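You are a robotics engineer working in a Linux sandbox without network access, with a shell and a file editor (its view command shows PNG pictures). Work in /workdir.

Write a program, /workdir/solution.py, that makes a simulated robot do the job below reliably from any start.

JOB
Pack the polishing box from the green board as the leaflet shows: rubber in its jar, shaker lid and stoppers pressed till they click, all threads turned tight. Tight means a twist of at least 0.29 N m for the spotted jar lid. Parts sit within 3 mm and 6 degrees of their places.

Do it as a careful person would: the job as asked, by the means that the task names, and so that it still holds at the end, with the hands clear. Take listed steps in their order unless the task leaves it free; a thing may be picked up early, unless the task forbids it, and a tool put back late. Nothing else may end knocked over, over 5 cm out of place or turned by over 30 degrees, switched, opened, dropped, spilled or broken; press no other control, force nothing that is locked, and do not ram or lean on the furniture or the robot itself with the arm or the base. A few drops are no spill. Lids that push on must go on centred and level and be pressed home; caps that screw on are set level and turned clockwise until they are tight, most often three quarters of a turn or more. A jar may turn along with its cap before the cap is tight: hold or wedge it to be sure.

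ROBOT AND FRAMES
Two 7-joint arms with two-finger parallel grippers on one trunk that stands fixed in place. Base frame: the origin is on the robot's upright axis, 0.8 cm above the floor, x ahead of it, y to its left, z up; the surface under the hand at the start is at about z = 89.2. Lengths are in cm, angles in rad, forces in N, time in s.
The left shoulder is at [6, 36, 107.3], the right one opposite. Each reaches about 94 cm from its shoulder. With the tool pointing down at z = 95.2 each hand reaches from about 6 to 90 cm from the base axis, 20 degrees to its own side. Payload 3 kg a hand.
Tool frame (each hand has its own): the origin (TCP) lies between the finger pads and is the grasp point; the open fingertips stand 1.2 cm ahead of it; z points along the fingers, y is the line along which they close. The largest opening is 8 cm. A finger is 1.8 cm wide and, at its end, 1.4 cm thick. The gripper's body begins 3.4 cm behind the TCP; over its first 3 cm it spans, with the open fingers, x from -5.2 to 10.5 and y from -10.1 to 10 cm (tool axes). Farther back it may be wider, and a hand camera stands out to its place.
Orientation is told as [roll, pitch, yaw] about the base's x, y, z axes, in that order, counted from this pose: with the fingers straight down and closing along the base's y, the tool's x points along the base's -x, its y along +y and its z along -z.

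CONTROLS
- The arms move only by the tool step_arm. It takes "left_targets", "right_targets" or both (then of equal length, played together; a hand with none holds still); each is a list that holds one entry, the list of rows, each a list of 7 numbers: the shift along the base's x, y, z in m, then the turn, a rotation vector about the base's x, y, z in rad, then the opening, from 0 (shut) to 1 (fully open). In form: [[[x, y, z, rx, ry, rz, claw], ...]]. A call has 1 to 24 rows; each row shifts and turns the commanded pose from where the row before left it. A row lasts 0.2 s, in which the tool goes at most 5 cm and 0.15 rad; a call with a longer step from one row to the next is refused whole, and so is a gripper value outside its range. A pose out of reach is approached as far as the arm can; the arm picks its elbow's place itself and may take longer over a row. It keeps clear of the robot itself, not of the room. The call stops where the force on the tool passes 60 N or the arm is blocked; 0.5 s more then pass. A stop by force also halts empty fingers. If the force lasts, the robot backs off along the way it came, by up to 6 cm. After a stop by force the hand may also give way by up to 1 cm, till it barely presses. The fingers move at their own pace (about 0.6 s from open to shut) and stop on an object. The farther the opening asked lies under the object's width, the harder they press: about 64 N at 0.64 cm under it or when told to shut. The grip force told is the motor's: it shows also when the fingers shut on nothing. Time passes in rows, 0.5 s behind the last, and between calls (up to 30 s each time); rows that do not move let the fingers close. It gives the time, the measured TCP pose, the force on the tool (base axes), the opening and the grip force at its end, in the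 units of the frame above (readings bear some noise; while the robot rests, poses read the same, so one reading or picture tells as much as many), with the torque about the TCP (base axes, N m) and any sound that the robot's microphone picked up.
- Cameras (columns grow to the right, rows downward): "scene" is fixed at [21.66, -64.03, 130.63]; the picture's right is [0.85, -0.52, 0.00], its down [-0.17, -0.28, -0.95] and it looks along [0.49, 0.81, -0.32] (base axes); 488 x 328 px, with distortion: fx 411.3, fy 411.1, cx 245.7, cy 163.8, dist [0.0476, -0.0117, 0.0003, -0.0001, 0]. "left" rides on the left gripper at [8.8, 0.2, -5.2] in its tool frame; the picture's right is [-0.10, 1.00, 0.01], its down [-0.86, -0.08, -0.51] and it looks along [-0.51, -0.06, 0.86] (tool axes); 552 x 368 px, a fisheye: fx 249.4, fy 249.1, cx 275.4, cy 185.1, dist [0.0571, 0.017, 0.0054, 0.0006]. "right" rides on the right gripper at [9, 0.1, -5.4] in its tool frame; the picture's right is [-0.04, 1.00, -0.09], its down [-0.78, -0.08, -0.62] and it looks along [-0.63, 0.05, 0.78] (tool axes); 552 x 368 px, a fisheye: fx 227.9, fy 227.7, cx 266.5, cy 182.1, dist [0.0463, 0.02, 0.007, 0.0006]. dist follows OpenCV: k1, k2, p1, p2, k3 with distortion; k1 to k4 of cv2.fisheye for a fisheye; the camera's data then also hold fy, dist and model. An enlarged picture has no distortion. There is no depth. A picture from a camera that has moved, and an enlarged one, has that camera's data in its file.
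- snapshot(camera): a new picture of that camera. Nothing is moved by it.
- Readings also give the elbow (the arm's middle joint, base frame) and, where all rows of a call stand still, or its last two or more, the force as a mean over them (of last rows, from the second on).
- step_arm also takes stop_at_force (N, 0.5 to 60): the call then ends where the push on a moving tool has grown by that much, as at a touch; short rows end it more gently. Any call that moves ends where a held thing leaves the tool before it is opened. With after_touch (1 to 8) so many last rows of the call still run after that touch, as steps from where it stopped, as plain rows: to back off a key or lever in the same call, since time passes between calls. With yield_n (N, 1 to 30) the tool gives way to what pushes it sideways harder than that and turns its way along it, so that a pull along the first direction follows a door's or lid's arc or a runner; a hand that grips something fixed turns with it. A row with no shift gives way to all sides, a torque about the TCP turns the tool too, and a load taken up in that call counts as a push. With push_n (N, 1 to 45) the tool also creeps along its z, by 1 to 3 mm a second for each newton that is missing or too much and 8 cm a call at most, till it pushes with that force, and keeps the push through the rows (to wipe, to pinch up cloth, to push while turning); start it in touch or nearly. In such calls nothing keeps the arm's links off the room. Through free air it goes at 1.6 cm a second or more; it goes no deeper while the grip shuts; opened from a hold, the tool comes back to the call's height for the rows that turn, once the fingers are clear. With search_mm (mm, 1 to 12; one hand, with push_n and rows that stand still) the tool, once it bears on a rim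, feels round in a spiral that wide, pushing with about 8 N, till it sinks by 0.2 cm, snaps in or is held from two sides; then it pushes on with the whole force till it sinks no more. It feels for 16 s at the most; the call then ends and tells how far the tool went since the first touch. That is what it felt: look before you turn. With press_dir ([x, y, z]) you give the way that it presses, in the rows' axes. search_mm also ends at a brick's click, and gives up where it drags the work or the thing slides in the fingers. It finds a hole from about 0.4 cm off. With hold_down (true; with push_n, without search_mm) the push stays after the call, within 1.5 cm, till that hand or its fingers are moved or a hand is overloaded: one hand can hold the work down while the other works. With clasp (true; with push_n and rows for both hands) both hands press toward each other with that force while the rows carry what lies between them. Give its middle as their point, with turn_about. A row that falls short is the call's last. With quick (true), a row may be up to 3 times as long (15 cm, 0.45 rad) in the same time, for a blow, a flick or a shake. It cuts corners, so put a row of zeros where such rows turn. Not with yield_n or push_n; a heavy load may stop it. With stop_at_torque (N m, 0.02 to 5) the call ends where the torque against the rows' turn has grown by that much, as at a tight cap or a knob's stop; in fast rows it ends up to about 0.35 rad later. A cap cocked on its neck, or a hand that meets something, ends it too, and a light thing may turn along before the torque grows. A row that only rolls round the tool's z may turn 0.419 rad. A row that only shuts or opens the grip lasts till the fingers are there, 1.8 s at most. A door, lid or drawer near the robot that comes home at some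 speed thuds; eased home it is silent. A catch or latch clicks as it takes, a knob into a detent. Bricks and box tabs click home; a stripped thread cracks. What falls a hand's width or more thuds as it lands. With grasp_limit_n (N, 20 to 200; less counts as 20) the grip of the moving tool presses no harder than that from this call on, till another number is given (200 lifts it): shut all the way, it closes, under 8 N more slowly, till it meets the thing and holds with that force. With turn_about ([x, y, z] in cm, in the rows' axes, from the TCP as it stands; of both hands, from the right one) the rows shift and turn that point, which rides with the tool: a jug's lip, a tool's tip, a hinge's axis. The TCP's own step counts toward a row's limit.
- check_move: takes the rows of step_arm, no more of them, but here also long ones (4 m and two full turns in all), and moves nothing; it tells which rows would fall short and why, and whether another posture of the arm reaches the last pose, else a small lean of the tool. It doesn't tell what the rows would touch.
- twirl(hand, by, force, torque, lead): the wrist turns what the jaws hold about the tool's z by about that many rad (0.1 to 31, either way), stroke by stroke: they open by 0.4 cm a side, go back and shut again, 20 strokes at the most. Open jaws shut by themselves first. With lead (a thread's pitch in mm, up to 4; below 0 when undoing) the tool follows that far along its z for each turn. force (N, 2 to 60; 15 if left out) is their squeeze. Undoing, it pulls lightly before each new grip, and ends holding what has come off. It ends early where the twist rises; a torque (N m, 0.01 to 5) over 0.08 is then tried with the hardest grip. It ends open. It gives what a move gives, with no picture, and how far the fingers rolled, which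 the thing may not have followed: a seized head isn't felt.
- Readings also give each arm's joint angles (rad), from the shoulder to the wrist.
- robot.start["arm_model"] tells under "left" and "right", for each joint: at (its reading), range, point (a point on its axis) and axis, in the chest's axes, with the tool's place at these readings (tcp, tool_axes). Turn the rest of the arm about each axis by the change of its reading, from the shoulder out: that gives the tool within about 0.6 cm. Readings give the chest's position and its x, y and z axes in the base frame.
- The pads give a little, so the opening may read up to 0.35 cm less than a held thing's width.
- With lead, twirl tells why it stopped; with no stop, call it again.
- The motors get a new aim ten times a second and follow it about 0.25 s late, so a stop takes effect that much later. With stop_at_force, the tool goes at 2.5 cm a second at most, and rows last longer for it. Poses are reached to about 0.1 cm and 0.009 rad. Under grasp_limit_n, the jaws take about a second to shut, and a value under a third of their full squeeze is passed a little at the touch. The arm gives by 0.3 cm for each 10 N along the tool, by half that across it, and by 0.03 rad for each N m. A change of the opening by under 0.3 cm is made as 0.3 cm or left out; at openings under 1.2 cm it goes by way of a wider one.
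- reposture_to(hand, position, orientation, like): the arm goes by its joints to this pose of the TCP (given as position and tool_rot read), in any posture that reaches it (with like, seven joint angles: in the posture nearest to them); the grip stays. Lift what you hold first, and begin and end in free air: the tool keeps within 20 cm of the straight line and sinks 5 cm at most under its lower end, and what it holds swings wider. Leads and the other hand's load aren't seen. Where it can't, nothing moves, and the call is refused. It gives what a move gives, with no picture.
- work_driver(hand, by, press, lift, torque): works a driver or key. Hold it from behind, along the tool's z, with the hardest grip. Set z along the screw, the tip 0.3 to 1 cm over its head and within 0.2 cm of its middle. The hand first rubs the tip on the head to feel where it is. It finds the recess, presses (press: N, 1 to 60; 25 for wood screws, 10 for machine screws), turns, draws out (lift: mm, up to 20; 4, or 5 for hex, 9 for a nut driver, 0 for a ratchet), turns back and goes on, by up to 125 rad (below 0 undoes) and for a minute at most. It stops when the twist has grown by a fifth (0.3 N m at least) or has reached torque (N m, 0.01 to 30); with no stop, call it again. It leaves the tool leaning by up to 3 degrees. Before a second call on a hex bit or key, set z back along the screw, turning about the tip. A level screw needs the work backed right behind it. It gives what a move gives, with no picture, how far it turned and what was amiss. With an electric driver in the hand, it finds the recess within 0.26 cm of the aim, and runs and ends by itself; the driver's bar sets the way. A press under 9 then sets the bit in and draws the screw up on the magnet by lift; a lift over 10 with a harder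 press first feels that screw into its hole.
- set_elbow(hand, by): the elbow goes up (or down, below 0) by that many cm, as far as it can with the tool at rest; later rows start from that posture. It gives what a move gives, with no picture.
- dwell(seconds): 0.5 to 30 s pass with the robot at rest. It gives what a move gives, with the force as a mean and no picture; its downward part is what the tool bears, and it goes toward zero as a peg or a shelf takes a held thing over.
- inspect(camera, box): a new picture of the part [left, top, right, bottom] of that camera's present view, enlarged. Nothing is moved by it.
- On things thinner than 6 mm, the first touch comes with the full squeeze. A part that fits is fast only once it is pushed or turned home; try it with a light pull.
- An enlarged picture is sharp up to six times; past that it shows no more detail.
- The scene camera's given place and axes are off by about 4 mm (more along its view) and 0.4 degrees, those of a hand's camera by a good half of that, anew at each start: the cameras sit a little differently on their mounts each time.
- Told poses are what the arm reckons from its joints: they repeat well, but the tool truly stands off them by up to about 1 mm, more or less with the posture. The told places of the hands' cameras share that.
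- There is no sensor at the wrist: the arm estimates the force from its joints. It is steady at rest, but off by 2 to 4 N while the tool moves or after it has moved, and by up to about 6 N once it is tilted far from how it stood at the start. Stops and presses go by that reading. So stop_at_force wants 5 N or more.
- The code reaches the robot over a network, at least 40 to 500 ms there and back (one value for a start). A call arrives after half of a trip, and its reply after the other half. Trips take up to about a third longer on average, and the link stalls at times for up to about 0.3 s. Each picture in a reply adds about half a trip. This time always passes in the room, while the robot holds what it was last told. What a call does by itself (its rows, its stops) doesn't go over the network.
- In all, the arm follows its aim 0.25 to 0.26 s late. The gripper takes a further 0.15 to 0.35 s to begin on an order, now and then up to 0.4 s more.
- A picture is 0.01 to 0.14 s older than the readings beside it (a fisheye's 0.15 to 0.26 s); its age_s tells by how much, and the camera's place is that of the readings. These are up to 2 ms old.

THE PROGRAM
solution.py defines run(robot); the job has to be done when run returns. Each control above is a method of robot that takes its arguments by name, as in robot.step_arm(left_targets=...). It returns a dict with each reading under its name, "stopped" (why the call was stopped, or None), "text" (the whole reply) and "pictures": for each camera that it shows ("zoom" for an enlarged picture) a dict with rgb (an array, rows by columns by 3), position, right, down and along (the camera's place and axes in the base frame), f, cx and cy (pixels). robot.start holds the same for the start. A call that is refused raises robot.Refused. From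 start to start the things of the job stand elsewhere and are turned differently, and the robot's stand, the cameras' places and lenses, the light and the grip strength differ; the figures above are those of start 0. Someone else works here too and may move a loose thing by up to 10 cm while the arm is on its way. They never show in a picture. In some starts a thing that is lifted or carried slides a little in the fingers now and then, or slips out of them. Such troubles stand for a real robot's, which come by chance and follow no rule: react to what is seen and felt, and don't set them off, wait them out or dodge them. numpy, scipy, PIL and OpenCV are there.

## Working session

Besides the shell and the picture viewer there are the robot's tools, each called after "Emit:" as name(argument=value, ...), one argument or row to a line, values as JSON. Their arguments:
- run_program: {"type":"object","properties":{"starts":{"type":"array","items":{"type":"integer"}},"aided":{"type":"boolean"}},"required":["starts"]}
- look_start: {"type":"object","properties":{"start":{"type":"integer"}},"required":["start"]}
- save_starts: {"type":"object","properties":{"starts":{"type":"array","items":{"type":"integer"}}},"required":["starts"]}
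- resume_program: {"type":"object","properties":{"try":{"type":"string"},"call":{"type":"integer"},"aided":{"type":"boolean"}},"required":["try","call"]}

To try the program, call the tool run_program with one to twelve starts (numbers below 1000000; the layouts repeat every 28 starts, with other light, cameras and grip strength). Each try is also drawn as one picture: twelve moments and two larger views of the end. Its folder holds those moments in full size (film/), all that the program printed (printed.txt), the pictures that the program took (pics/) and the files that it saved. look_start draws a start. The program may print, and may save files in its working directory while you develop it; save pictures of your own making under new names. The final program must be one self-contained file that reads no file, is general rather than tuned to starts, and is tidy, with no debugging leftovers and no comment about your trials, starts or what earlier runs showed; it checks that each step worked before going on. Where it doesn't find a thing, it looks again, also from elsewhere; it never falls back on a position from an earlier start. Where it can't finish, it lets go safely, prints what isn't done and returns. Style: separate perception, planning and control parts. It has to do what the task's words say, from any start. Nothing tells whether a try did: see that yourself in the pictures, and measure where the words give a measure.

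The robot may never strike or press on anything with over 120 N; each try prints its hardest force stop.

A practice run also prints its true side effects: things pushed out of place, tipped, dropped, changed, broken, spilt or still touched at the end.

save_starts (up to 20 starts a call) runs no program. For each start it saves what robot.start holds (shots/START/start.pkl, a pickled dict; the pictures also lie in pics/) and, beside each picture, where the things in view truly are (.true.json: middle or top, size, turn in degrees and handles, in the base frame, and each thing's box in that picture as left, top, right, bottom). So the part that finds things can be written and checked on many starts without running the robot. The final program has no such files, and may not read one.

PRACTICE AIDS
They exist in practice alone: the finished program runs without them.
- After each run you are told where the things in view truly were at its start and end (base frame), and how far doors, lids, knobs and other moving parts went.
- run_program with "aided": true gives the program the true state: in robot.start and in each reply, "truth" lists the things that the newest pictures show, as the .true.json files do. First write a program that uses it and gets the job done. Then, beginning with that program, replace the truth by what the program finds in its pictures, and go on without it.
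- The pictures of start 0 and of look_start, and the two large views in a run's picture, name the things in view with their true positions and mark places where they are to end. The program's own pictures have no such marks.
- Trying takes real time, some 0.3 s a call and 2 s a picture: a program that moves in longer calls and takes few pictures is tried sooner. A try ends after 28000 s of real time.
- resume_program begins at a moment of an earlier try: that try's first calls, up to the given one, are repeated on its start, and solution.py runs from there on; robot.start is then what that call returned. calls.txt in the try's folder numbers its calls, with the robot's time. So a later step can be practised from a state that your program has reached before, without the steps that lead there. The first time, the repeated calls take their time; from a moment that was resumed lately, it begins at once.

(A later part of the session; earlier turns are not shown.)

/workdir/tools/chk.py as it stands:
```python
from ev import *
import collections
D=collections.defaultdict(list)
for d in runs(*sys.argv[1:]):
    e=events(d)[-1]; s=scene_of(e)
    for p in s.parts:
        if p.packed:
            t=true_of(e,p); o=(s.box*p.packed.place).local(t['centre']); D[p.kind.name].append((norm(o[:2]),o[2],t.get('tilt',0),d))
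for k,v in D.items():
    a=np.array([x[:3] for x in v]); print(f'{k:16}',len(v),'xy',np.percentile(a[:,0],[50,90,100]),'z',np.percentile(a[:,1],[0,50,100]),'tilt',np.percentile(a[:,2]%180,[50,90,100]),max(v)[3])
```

```bash
cd /workdir && ./py tools/sm.py 045; ./py tools/chk.py 045; grep -n "PRINT\|left the tool\|> run stopper" runs/045_start167/log.txt | cut -c1-200
```

```text
== 045_start144
 doubt rubber;. | 87 rubber l[-10,0,45,-45] rest | . | 148 lid l[7,8]s g54 0.88 | . | . | 300 oil r[8,8] rest | 329 stick r[0,0,45,-45] rest | . | 374 block r[-2,15]s | . | . | 441 spirit r[34,30,45,-45] rest | 467 spirit r[45,-45]s | 492 stopper r[45,-23,-23,68] rest | . | 546 stopper l[45,-23,38,-52] rest | . | 608 stopper l[45,-23,23,-68] rest !stopper is not where it was. | 637 stopper l[45,-23,23,-68] rest | . | 695 brush r[-8,-7] !The box is packed. | END 728 1604.3 cpu 195.8327534
== 045_start146
 doubt brush; doubt stopper;. | . | 112 lid l[0,0] g38 0.71 | . | . | 268 stick l[2,0,45,-45] rest !shellac stick was missed. | 291 stick r[7,8,45,-45] rest | . | 344 oil r[0,0] rest | 375 block l[23,23]? | . | . | . | . | . | . | 547 brush l[23,23] !The box is packed. | END 577 1025.3 cpu 155.0568680
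== 045_start156
 doubt stopper;. | . | 125 lid r[43,40] rest | 152 lid r[38,38] g34 0.78 | . | . | 308 stick r[0,0,45,-45] rest !shellac stick is not where it was. | 328 spirit r[7,8] rest | 356 polish r[7,8] rest | . | . | . | . | . | 494 stopper r[0,0]s | . | 549 stopper l[45,-23,45,-45] rest | . | 612 brush r[0,0] !The box is packed. | END 640 1204.0 cpu 196.8680764
== 045_start163
. | . | 94 lid l[6,23] g36 0.64 | . | . | 236 polish r[7,8] rest | 265 spirit r[7,8] rest | . | 315 block r[-30,60,60,-30] rest | 343 block r[60,-30]s | . | . | . | . | . | 490 stopper r[-8,-8] !stopper is not where it was. | 511 stopper r[45,-23,-23,68] rest | . | 566 brush l[7,7] !The box is packed. | END 595 1340.2 cpu 155.3404820
== 045_start164
 doubt shellac stick;. | . | 109 lid l[7,8] g65 0.39 0.73 | 233 shaker l[15,15] !shaker is not where it was. | . | . | 298 stick l[7,8,45,-45] rest | . | . | . | . | . | . | . | . | 514 brush l[-7,-8] !The box is packed. | END 544 1050.1 cpu 119.9316694
== 045_start165
. | . | 94 lid l[0,0] g34 0.65 | . | . | 224 polish r[7,8] rest | . | . | . | . | . | 363 stopper r[22,23]s | . | . | 458 brush l[23,23] !The box is packed. | END 490 1109.3 cpu 125.8700206
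== 045_start166
. | . | 92 lid l[0,0] g49 0.53 | . | 194 lid l[0,0]s | 226 stick r[7,8,45,-45] rest | 262 stick r[45,-45]s F2.89s F3.05 | . | . | . | . | . | . | 441 stopper r[45,-23,-23,68] rest | . | 498 brush l[7,8] !The box is packed. | END 528 998.1 cpu 131.98150302
== 045_start167
. | . | 91 lid l[23,23] g63 0.72 | . | . | 225 spirit r[0,0] rest | 256 block r[7,8] rest | 284 stick r[45,-45]s | 309 block l[0,0]? | . | . | . | . | 426 stopper l[0,0] SLIP !stopper slipped out. thud !Stuck: stopper was not found. !Stopped: stopper was not found. !Not done: stopper of spirit bottle, stopper of the | END 678 1349.2 cpu 298.8414396
spirit bottle    8 xy [0.13 0.17 0.18] z [-0.05 -0.02  0.06] tilt [0. 0. 0.] 045_start163
oil bottle       8 xy [0.1  0.17 0.21] z [-0.05 -0.02  0.06] tilt [0. 0. 0.] 045_start163
polish bottle    8 xy [0.14 0.19 0.21] z [-0.05 -0.02  0.06] tilt [0. 0. 0.] 045_start146
spotted jar lid  8 xy [0.06 0.18 0.2 ] z [-0.43 -0.38 -0.32] tilt [0. 0. 0.] 045_start146
cork block       8 xy [0.09 0.16 0.22] z [-0.05 -0.02  0.06] tilt [0. 0. 0.] 045_start163
shellac stick    8 xy [0.11 0.17 0.21] z [-0.05 -0.02  0.06] tilt [0. 0. 0.] 045_start163
shaker           8 xy [0.11 0.19 0.2 ] z [-0.05 -0.02  0.06] tilt [0. 0. 0.] 045_start166
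jar              8 xy [0.06 0.18 0.2 ] z [-0.05 -0.02  0.06] tilt [0. 0. 0.] 045_start146
shaker lid       8 xy [0.11 0.19 0.2 ] z [-0.25 -0.22 -0.14] tilt [0. 0. 0.] 045_start166
brush            7 xy [0.1  0.21 0.22] z [-0.1  -0.08 -0.03] tilt [0. 0. 0.] 045_start163
rubber           8 xy [0.18 0.38 0.45] z [0.02 0.05 0.13] tilt [0.  0.6 2. ] 045_start146
stopper          22 xy [0.13 0.18 0.21] z [-0.25 -0.23 -0.14] tilt [0. 0. 0.] 045_start146
544: > run stopper: [63.84, -10.7, 92.11] tilt 0 err [-0.06, 0.0, -0.09] true tilt 0 left leans [0, 0] w 2.1 at [0.0, 0.0, 1.3] cost 1.2 to [76.89, 21.94, 102.34] SEAT
581: > run stopper: [54.55, -9.6, 92.14] tilt 0 err [-0.05, 0.0, -0.06] true tilt 0 left leans [0, 0] w 2.1 at [0.0, 0.0, 1.3] cost 1.2 to [75.49, 14.77, 102.34] SEAT
591:  436 813s l20 [57.25, -6.31, 98.35] [0.0, 0.0, -1.96] F [0.0, -1.0, -1.0] Mz 0.04 w 0.0  stopped in row 3 (left hand): the held thing left the tool; the commanded pose is now the measured one sto
593: PRINT Looking again: the stopper slipped out.
684:PRINT Stuck: the stopper was not found.
771:PRINT Stopped: the stopper was not found.
774:PRINT Not done: stopper of the spirit bottle, stopper of the
```

```bash
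cd /workdir && cat src/74_handler.py src/78_job.py
```

```text
class Shifted(Setback):
    """The part lies otherwise than was planned for; the scene already tells how."""


class Handling:
    """One move of one part, as a hand carries it out."""

    def __init__(self, body, scene, move):
        self.body, self.scene, self.move, self.part = body, scene, move, move.part
        self.hand = body.choose(move.reaches[0].hand)
        self.relief = Relief(scene, self.part)
        self.bumped = False

    def is_possible(self):
        """Whether the fingers' ways in and out are free, and the arm agrees that it gets to pick and place."""
        hand, (pick, place) = self.hand, (reach.tool for reach in self.move.reaches[:2])
        for reach in self.move.reaches[:2]:
            way = [reach.tool.shifted(height * retreat_of(reach.tool)) for height in (0.6, 1.2, 2.0, 3.0)]
            if self.relief.room(hand.model, *stack(way), reach.opening).min() < LEAST_ROOM:
                return False
        up, across, down = self.body.way(hand, pick)
        lift, over, lower = route(hand.model, self.relief, pick, place, self.laden(pick.inverse() * self.part.pose))
        return hand.reaches(up + across, down[-2:] + lift[-1:], over, lower)

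    def laden(self, held):
        return np.vstack([self.hand.cloud, held.apply(self.part.kind.shape.skin[::15])])

    def approach(self, opening):
        """Hovers over the part, having checked on the way how it lies; gives the tool's pose at the part."""
        hand, part, reach = self.hand, self.part, self.move.reaches[0]
        planned, back = part.pose, retreat_of(reach.tool)
        height = planned.apply(part.kind.shape.skin)[:, 2].max() + 2.4 - reach.tool.p[2]
        hand.opening = opening
        up, across, down = self.body.way(hand, reach.tool.shifted(height * back))
        views = []
        for poses, radius in ((up + across, 12), (down, 7)):
            hand.go(poses, rest=2)
            views.append(hand.picture(planned.p, radius))
            pose = Finder(self.scene, part, views, True).recheck()
            if pose is None:
                part.mishaps += (reach.tool,)
                raise Setback(f"the {part.kind.name} is not where it was")
        part.pose = Pose(pose.p, part.kind.shape.aligned(pose.R, planned.R))
        centred = part.pose * planned.inverse() * reach.tool
        for share in (0, 0.5, 1) if part.pose.is_near(planned, 0.8, 0.3) else ():
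            tool = centred.toward(reach.tool, share)
            way = stack([tool.shifted(rise * back) for rise in steps(0, height, 1)])
            room = min(*self.relief.room(hand.model, *way, opening), hand.model.postures(*way).spare[0])
            if room >= 0 and tool.is_near(centred, 0.13, 0.07):
                hand.settle(tool.shifted(height * back), 0.08)
                return tool
        raise Shifted(f"the {part.kind.name} has shifted")


class Drag(Handling):
    """Slides the part along, with the shut fingertips on its top."""

    def run(self):
        hand, (start, end) = self.hand, (reach.tool for reach in self.move.reaches)
        gap = norm(self.approach(0.0).p - hand.pose.p)
        self.bumped = hand.feel(-(gap + 0.6) * Z, gap) > 0.15
        if self.bumped:
            push = np.clip(hand.force[2] + 8, 5, 14)
            hand.follow([end.shifted(hand.aim.p - start.p)], 0.4, push_n=push, press_dir=[0, 0, -1])
        hand.follow([hand.aim.shifted(Z)], 0.5)
        self.body.rise(hand)


class Carry(Handling):
    """Takes the part, brings it to its seat and lets go; held is its pose in the tool's frame."""

    held = None

    def run(self):
        self.take()
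        self.body.heard_click()
        self.part.carries += 1
        try:
            self.bring(self.move.seat, self.move.reaches[1].tool)
        except Setback:
            self.part.mishaps += (self.move.reaches[1].tool,)
            if self.holds():
                self.set_aside()
            raise

    def holds(self):
        return self.hand.opening == 0 and -0.6 < self.hand.width - self.move.grasp.width < 0.35

    def check_hold(self):
        if not self.holds():
            raise Setback(f"the {self.part.kind.name} slipped out")

    def take(self):
        hand, part, reach = self.hand, self.part, self.move.reaches[0]
        tool = self.approach(widest_opening(self.relief, reach.tool, reach.opening, 2.4))
        shift = tool.p - hand.pose.p
        if hand.feel(shift, 1.1, norm(shift)) < 0.3:
            self.held = squared(part.kind.shape, hand.pose.inverse() * part.pose, self.move.grasp)
            hand.grip(part.kind.squeeze)
        if not self.holds():
            part.mishaps += (tool,)
            self.release()
            raise Setback(f"the {part.kind.name} was missed")

    def regard(self, target, radius):
        """Measures how the part lies between the pads, in a picture that also shows the target."""
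        self.check_hold()
        view = self.hand.picture(target, radius)
        self.held = Finder(self.scene, self.part, [view], True).in_hand(self.held, self.bumped)
        return view

    def haul(self, poses, stride=2.5):
        try:
            self.hand.go(poses, stride, 2)
        finally:
            self.part.pose = self.hand.pose * self.held
            self.check_hold()

    def tool_for(self, pose, like):
        """The tool pose, turned about as like is, that puts the held part at this pose."""
        return Pose(pose.p, self.part.kind.shape.aligned(pose.R, like.R @ self.held.R)) * self.held.inverse()

    def bring(self, seat, place):
        """Lifts the part, carries it over the seat, lowers it in and lets go."""
        hand, above = self.hand, (seat.depth + 0.9) * Z
        self.haul(route(hand.model, self.relief, hand.aim, place, self.laden(self.held))[0], 1.0)
        hover = self.tool_for(seat.pose, place).shifted(above + 1.5 * Z)
        _, across, down = route(hand.model, self.relief, hand.aim, hover, self.laden(self.held))
        self.haul(across + down)
        for search_mm in (3, 5, 6, 4):
            place = self.aim(seat, above)
            if self.lower(seat, place, search_mm):
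                self.part.pose = Pose(seat.pose.p, place.R @ self.held.R) if seat.step is None else seat.pose
                return self.release()
            self.bumped = True
            self.haul([hand.aim.shifted((place.p[2] - hand.pose.p[2] + 0.5) * Z + above)], 0.5)
        raise Setback(f"the {self.part.kind.name} did not go into its place")

    def aim(self, seat, above):
        """Brings the part to hover over the seat, as one picture shows both; gives the tool's pose at the seat."""
        hand = self.hand
        for _ in range(4):
            view = self.regard(self.part.pose.p - 0.4 * self.part.kind.shape.height * Z, 8)
            place = self.tool_for(sighted_place(self.scene, seat, view), hand.pose)
            room = self.relief.room(hand.model, *stack([place.shifted(above)]), hand.width)[0]
            if room < -0.2 or not place.is_near(hand.pose, np.inf, 0.35):
                raise Setback(f"the {self.part.kind.name} has turned in the fingers")
            steady = place.shifted(above).is_near(hand.pose, 0.2, 0.04)
            hand.settle(place.shifted(above))
            self.part.pose = hand.pose * self.held
            if steady:
                break
        return place

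    def lower(self, seat, place, search_mm):
        """Lowers the part by feel, searching round where it catches; tells whether it bears at the right depth."""
        hand = self.hand
        if self.part.kind.soft and seat.step:
            stop = self.relief.finger_sinkage(*stack([place]), hand.width + 2 * GAP, 0.25)[0, 0] + 0.15
            return hand.feel((place.p[2] + np.clip(stop, 0, seat.short) - hand.pose.p[2]) * Z, 0.9) < 1
        left, highest = hand.pose.p[2] - place.p[2], seat.short + (min((seat.depth - seat.short) / 2, 0.6) or 0.6)
        leeway = 0.5 if seat.step and seat.step.host else 1.5
        if hand.feel(-(left + leeway + 0.3) * Z, left - seat.depth, left - seat.short, left + 0.4) < 0.15:
            return False
        for _ in range(2 if seat.depth else 0):
            caught = hand.pose.p[2]
            if caught - place.p[2] > highest:
                self.bumped = True
                hand.push(12, search_mm=search_mm)
            if caught - hand.pose.p[2] < 0.2:
                break
        off = hand.pose.p - place.p
        return hand.clicked or (-leeway < off[2] < highest and norm(off[:2]) < leeway)

    def release(self):
        hand = self.hand
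        if hand.opening == 0:
            hand.open(widest_opening(self.relief, hand.pose, min(hand.width + 2 * GAP, WIDEST), 1.4))
        hand.follow([hand.aim.shifted(2 * retreat_of(hand.aim))], 0.7)
        self.body.rise(hand)

    def set_aside(self):
        """Puts the held part down wherever that can be done, or else back where it was."""
        hand = self.hand
        planner = Planner(self.scene, {hand.name: hand.model}, self.part, [Grasp(self.held.inverse(), hand.width, 0)])
        pick = self.move.reaches[0].tool
        try:
            self.bring(*planner.unloading(hand.name) or (Seat(pick * self.held, short=1.0), pick))
        finally:
            if self.holds():
                hand.feel(-CRUISE * Z)
                self.release()


class Packer:
    """Works through the leaflet, looking again and retrying after each setback."""

    def __init__(self, robot):
        self.scene = Scene()
        self.body = Body(robot, self.scene)
        self.lookout = Lookout(self.body, self.scene)

    def work(self):
        """Packs all that is left and looks it over; where it gets stuck, it starts over from a new survey."""
        stuck = False
        for _ in range(3):
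            if stuck:
                self.lookout.survey_again()
            try:
                for group in GROUPS:
                    self.pack(group)
                self.lookout.review()
                stuck = False
            except Setback as setback:
                print(f"Stuck: {setback}.")
                stuck = True
            if not self.scene.pending(STEPS):
                return

    def pack(self, group):
        """Does these steps, whose order is free."""
        for _ in range(20 * len(group)):
            if not self.scene.pending(group):
                return
            self.advance(self.scene.pending(group))
        raise Setback("too many setbacks")

    def next_handling(self, pairs):
        """The best move that brings the part of one of these pairs nearer to the place of its step."""
        def urgency(pair):
            return self.scene.covers(WALLS, pair[1].pose.p), round(pair[1].pose.axis[2])

        for _ in range(3):
            for step, part in sorted(pairs, key=urgency, reverse=True):
                seat = Seat(self.scene.box * step.place, step.depth, step.short, step)
                for move in Planner(self.scene, self.body.arms, part).plan(seat):
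                    handling = (Carry if move.grasp else Drag)(self.body, self.scene, move)
                    if handling.is_possible():
                        return handling
            self.lookout.locate(part)
            self.scene.trim_clutter(part.pose.p)
        raise Setback(f"no way was found to fetch the {part.kind.name}")

    def advance(self, pending):
        """Finishes a step whose part is in its place, or else moves a part."""
        pairs = [(step, part) for step in pending for part in self.scene.loose if part.kind is step.kind]
        for step, part in pairs:
            if self.scene.is_seated(step, part.pose):
                return self.attempt(part, lambda: self.finish(step, part))
        handling = self.next_handling(pairs)
        self.attempt(handling.part, lambda: self.carry_out(handling))

    def attempt(self, part, action):
        try:
            action()
        except Shifted as setback:
            print(f"Planning anew: {setback}.")
        except Setback as setback:
            print(f"Looking again: {setback}.")
            self.lookout.follow_box()
            self.lookout.locate(part)

    def carry_out(self, handling):
        handling.run()
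        if handling.bumped:
            self.lookout.follow_box()
        if handling.move.seat.step:
            self.lookout.confirm(handling.part, handling.move.seat.depth)
        else:
            handling.part.pose = handling.move.seat.pose
            self.lookout.locate(handling.part)

    def finish(self, step, part):
        """Closes the part if it is a lid or a stopper, and ticks off its step."""
        part.pose = self.scene.box * step.place
        if step.finish:
            getattr(Closer(self.body, self.scene, part), step.finish)()
        part.packed = step
        if step.finish == "screw":
            self.lookout.follow_box()

    def withdraw(self):
        for hand in self.body.hands.values():
            with suppress(Setback):
                self.body.park(hand)


def run(robot):
    packer = Packer(robot)
    try:
        packer.lookout.survey(robot.start["pictures"])
        packer.work()
    except Setback as setback:
        print(f"Stopped: {setback}.")
    packer.withdraw()
    left = [step.name for step in packer.scene.pending(STEPS)]
    print("Not done: " + ", ".join(left) if left else "The box is packed.")
```

```bash
cd /workdir && sed -n 578,612p runs/045_start167/log.txt | cut -c1-260; ls runs/045_start167 runs/045_start167/film | head -40; sed -n 430,445p runs/045_start167/calls.txt | cut -c1-250
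```

```text
  426 792s l5 [76.94, 22.0, 104.51] [0.0, 0.0, -1.07] F [0.0, 1.0, 2.0] Mz -0.03 w 0.0  
 < press None stopper: [76.89, 21.94, 102.34] tilt 0 err [-0.11, -0.06, 0.14] true tilt 0
> advance =========== ['stopper of the spirit bottle', 'stopper of the oil bottle'] call 426 t 792 cpu 102
 > run stopper: [54.55, -9.6, 92.14] tilt 0 err [-0.05, 0.0, -0.06] true tilt 0 left leans [0, 0] w 2.1 at [0.0, 0.0, 1.3] cost 1.2 to [75.49, 14.77, 102.34] SEAT
   428 798s l20 [54.52, -9.56, 106.64] [0.0, 0.0, -2.09] F [0.0, -1.0, 0.0] Mz 0.03 w 5.14  
   429 inspect
   430 801s l8 [54.49, -9.58, 95.7] [0.0, 0.0, -2.09] F [-2.0, 0.0, 1.0] Mz -0.11 w 5.14  
   431 inspect
   432 804s l2 [54.59, -9.53, 95.58] [0.0, 0.0, -2.1] F [-2.0, 1.0, 2.0] Mz -0.16 w 5.14  
   433 808s l14 [54.57, -9.51, 93.41] [0.0, 0.0, -2.1] F [-1.0, 0.0, 0.0] Mz -0.12 w 5.14 {'stop_at_force': 6.0} 
   434 810s l3 [54.56, -9.5, 93.41] [0.0, 0.0, -2.1] F [-2.0, -1.0, 0.0] Mz -0.17 w 1.93 {'grasp_limit_n': 45} 
  < take stopper: [54.56, -9.51, 92.11] tilt 0 err [-0.04, -0.01, -0.09] true tilt 0
  435 812s l6 [54.55, -9.5, 96.19] [0.0, 0.0, -2.1] F [-1.0, 0.0, 0.0] Mz -0.29 w 1.93   stopper0@[54.6, -9.5, 95.0] y-137.0 t0
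  436 813s l20 [57.25, -6.31, 98.35] [0.0, 0.0, -1.96] F [0.0, -1.0, -1.0] Mz 0.04 w 0.0  stopped in row 3 (left hand): the held thing left the tool; the commanded pose is now the measured one stopper0@[38.4, -16.7, 81.8] y50.0 t155
  ! run the stopper slipped out
 PRINT Looking again: the stopper slipped out.
  438 818s l21 [62.17, 17.41, 119.77] [0.16, -0.19, -0.72] F [0.0, 1.0, 0.0] Mz -0.29 w 0.0  heard: thud, thud stopper0@[24.4, -38.0, 1.0] y90.0 t180
  439 inspect
  440 inspect
 < follow_box [71.08, 15.14, 91.04] true [71.1, 15.1, 93.6] board [71.31, 14.92, 91.04] true [71.4, 14.8, 91.8]
 > locate stopper: [57.21, -6.26, 97.05] tilt 0 err [-2.39, 9.54, 6.15] true tilt 92
  441 824s l19 [38.0, 52.01, 122.32] [0.0, 0.0, 0.0] F [0.0, 0.0, 2.0] Mz -0.16 w 0.0  
  443 830s r24 [60.44, -6.63, 115.96] [0.0, 0.25, 0.0] F [0.0, 0.0, 0.0] Mz -0.06 w 0.0  
  444 inspect
  446 833s r9 [57.82, -12.36, 115.39] [0.25, 0.04, 0.35] F [0.0, 0.0, -1.0] Mz 0.05 w 0.0  
  447 inspect
  449 836s r9 [54.76, -1.06, 115.45] [-0.25, 0.0, 0.0] F [-2.0, -1.0, 0.0] Mz 0.0 w 0.0  
  450 inspect
  452 846s r11 [58.02, -8.41, 127.84] [0.04, 0.24, -0.34] F [-1.0, 0.0, 0.0] Mz -0.06 w 0.0  
  453 inspect
  455 849s r11 [54.93, -16.28, 126.3] [0.24, 0.04, 0.36] F [0.0, 1.0, 1.0] Mz -0.05 w 0.0  
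  456 inspect
  458 852s r11 [50.22, 1.81, 126.09] [-0.25, 0.0, 0.0] F [1.0, -1.0, 0.0] Mz -0.05 w 0.0  
  459 inspect
  461 866s r11 [42.61, -7.77, 111.97] [0.0, 0.49, 0.0] F [0.0, 1.0, 1.0] Mz -0.01 w 0.0  
runs/045_start167:
calls.txt
events.pkl
film
film.png
log.txt
pics
printed.txt
solution.py
start.pkl

runs/045_start167/film:
00_0s.png
01_45s.png
02_84s.png
03_167s.png
04_241s.png
05_336s.png
06_422s.png
07_584s.png
08_804s.png
09_1000s.png
10_1172s.png
11_1349s.png
430 800.9 s step_arm
431 801.0 s inspect
432 804.1 s step_arm
433 807.5 s step_arm
434 810.1 s step_arm
435 812.0 s step_arm
436 813.4 s step_arm
437 813.6 s check_move
438 818.4 s step_arm
439 818.5 s inspect
440 819.0 s inspect
441 824.3 s step_arm
442 824.5 s check_move
443 829.9 s step_arm
444 830.0 s inspect
445 830.4 s check_move
```

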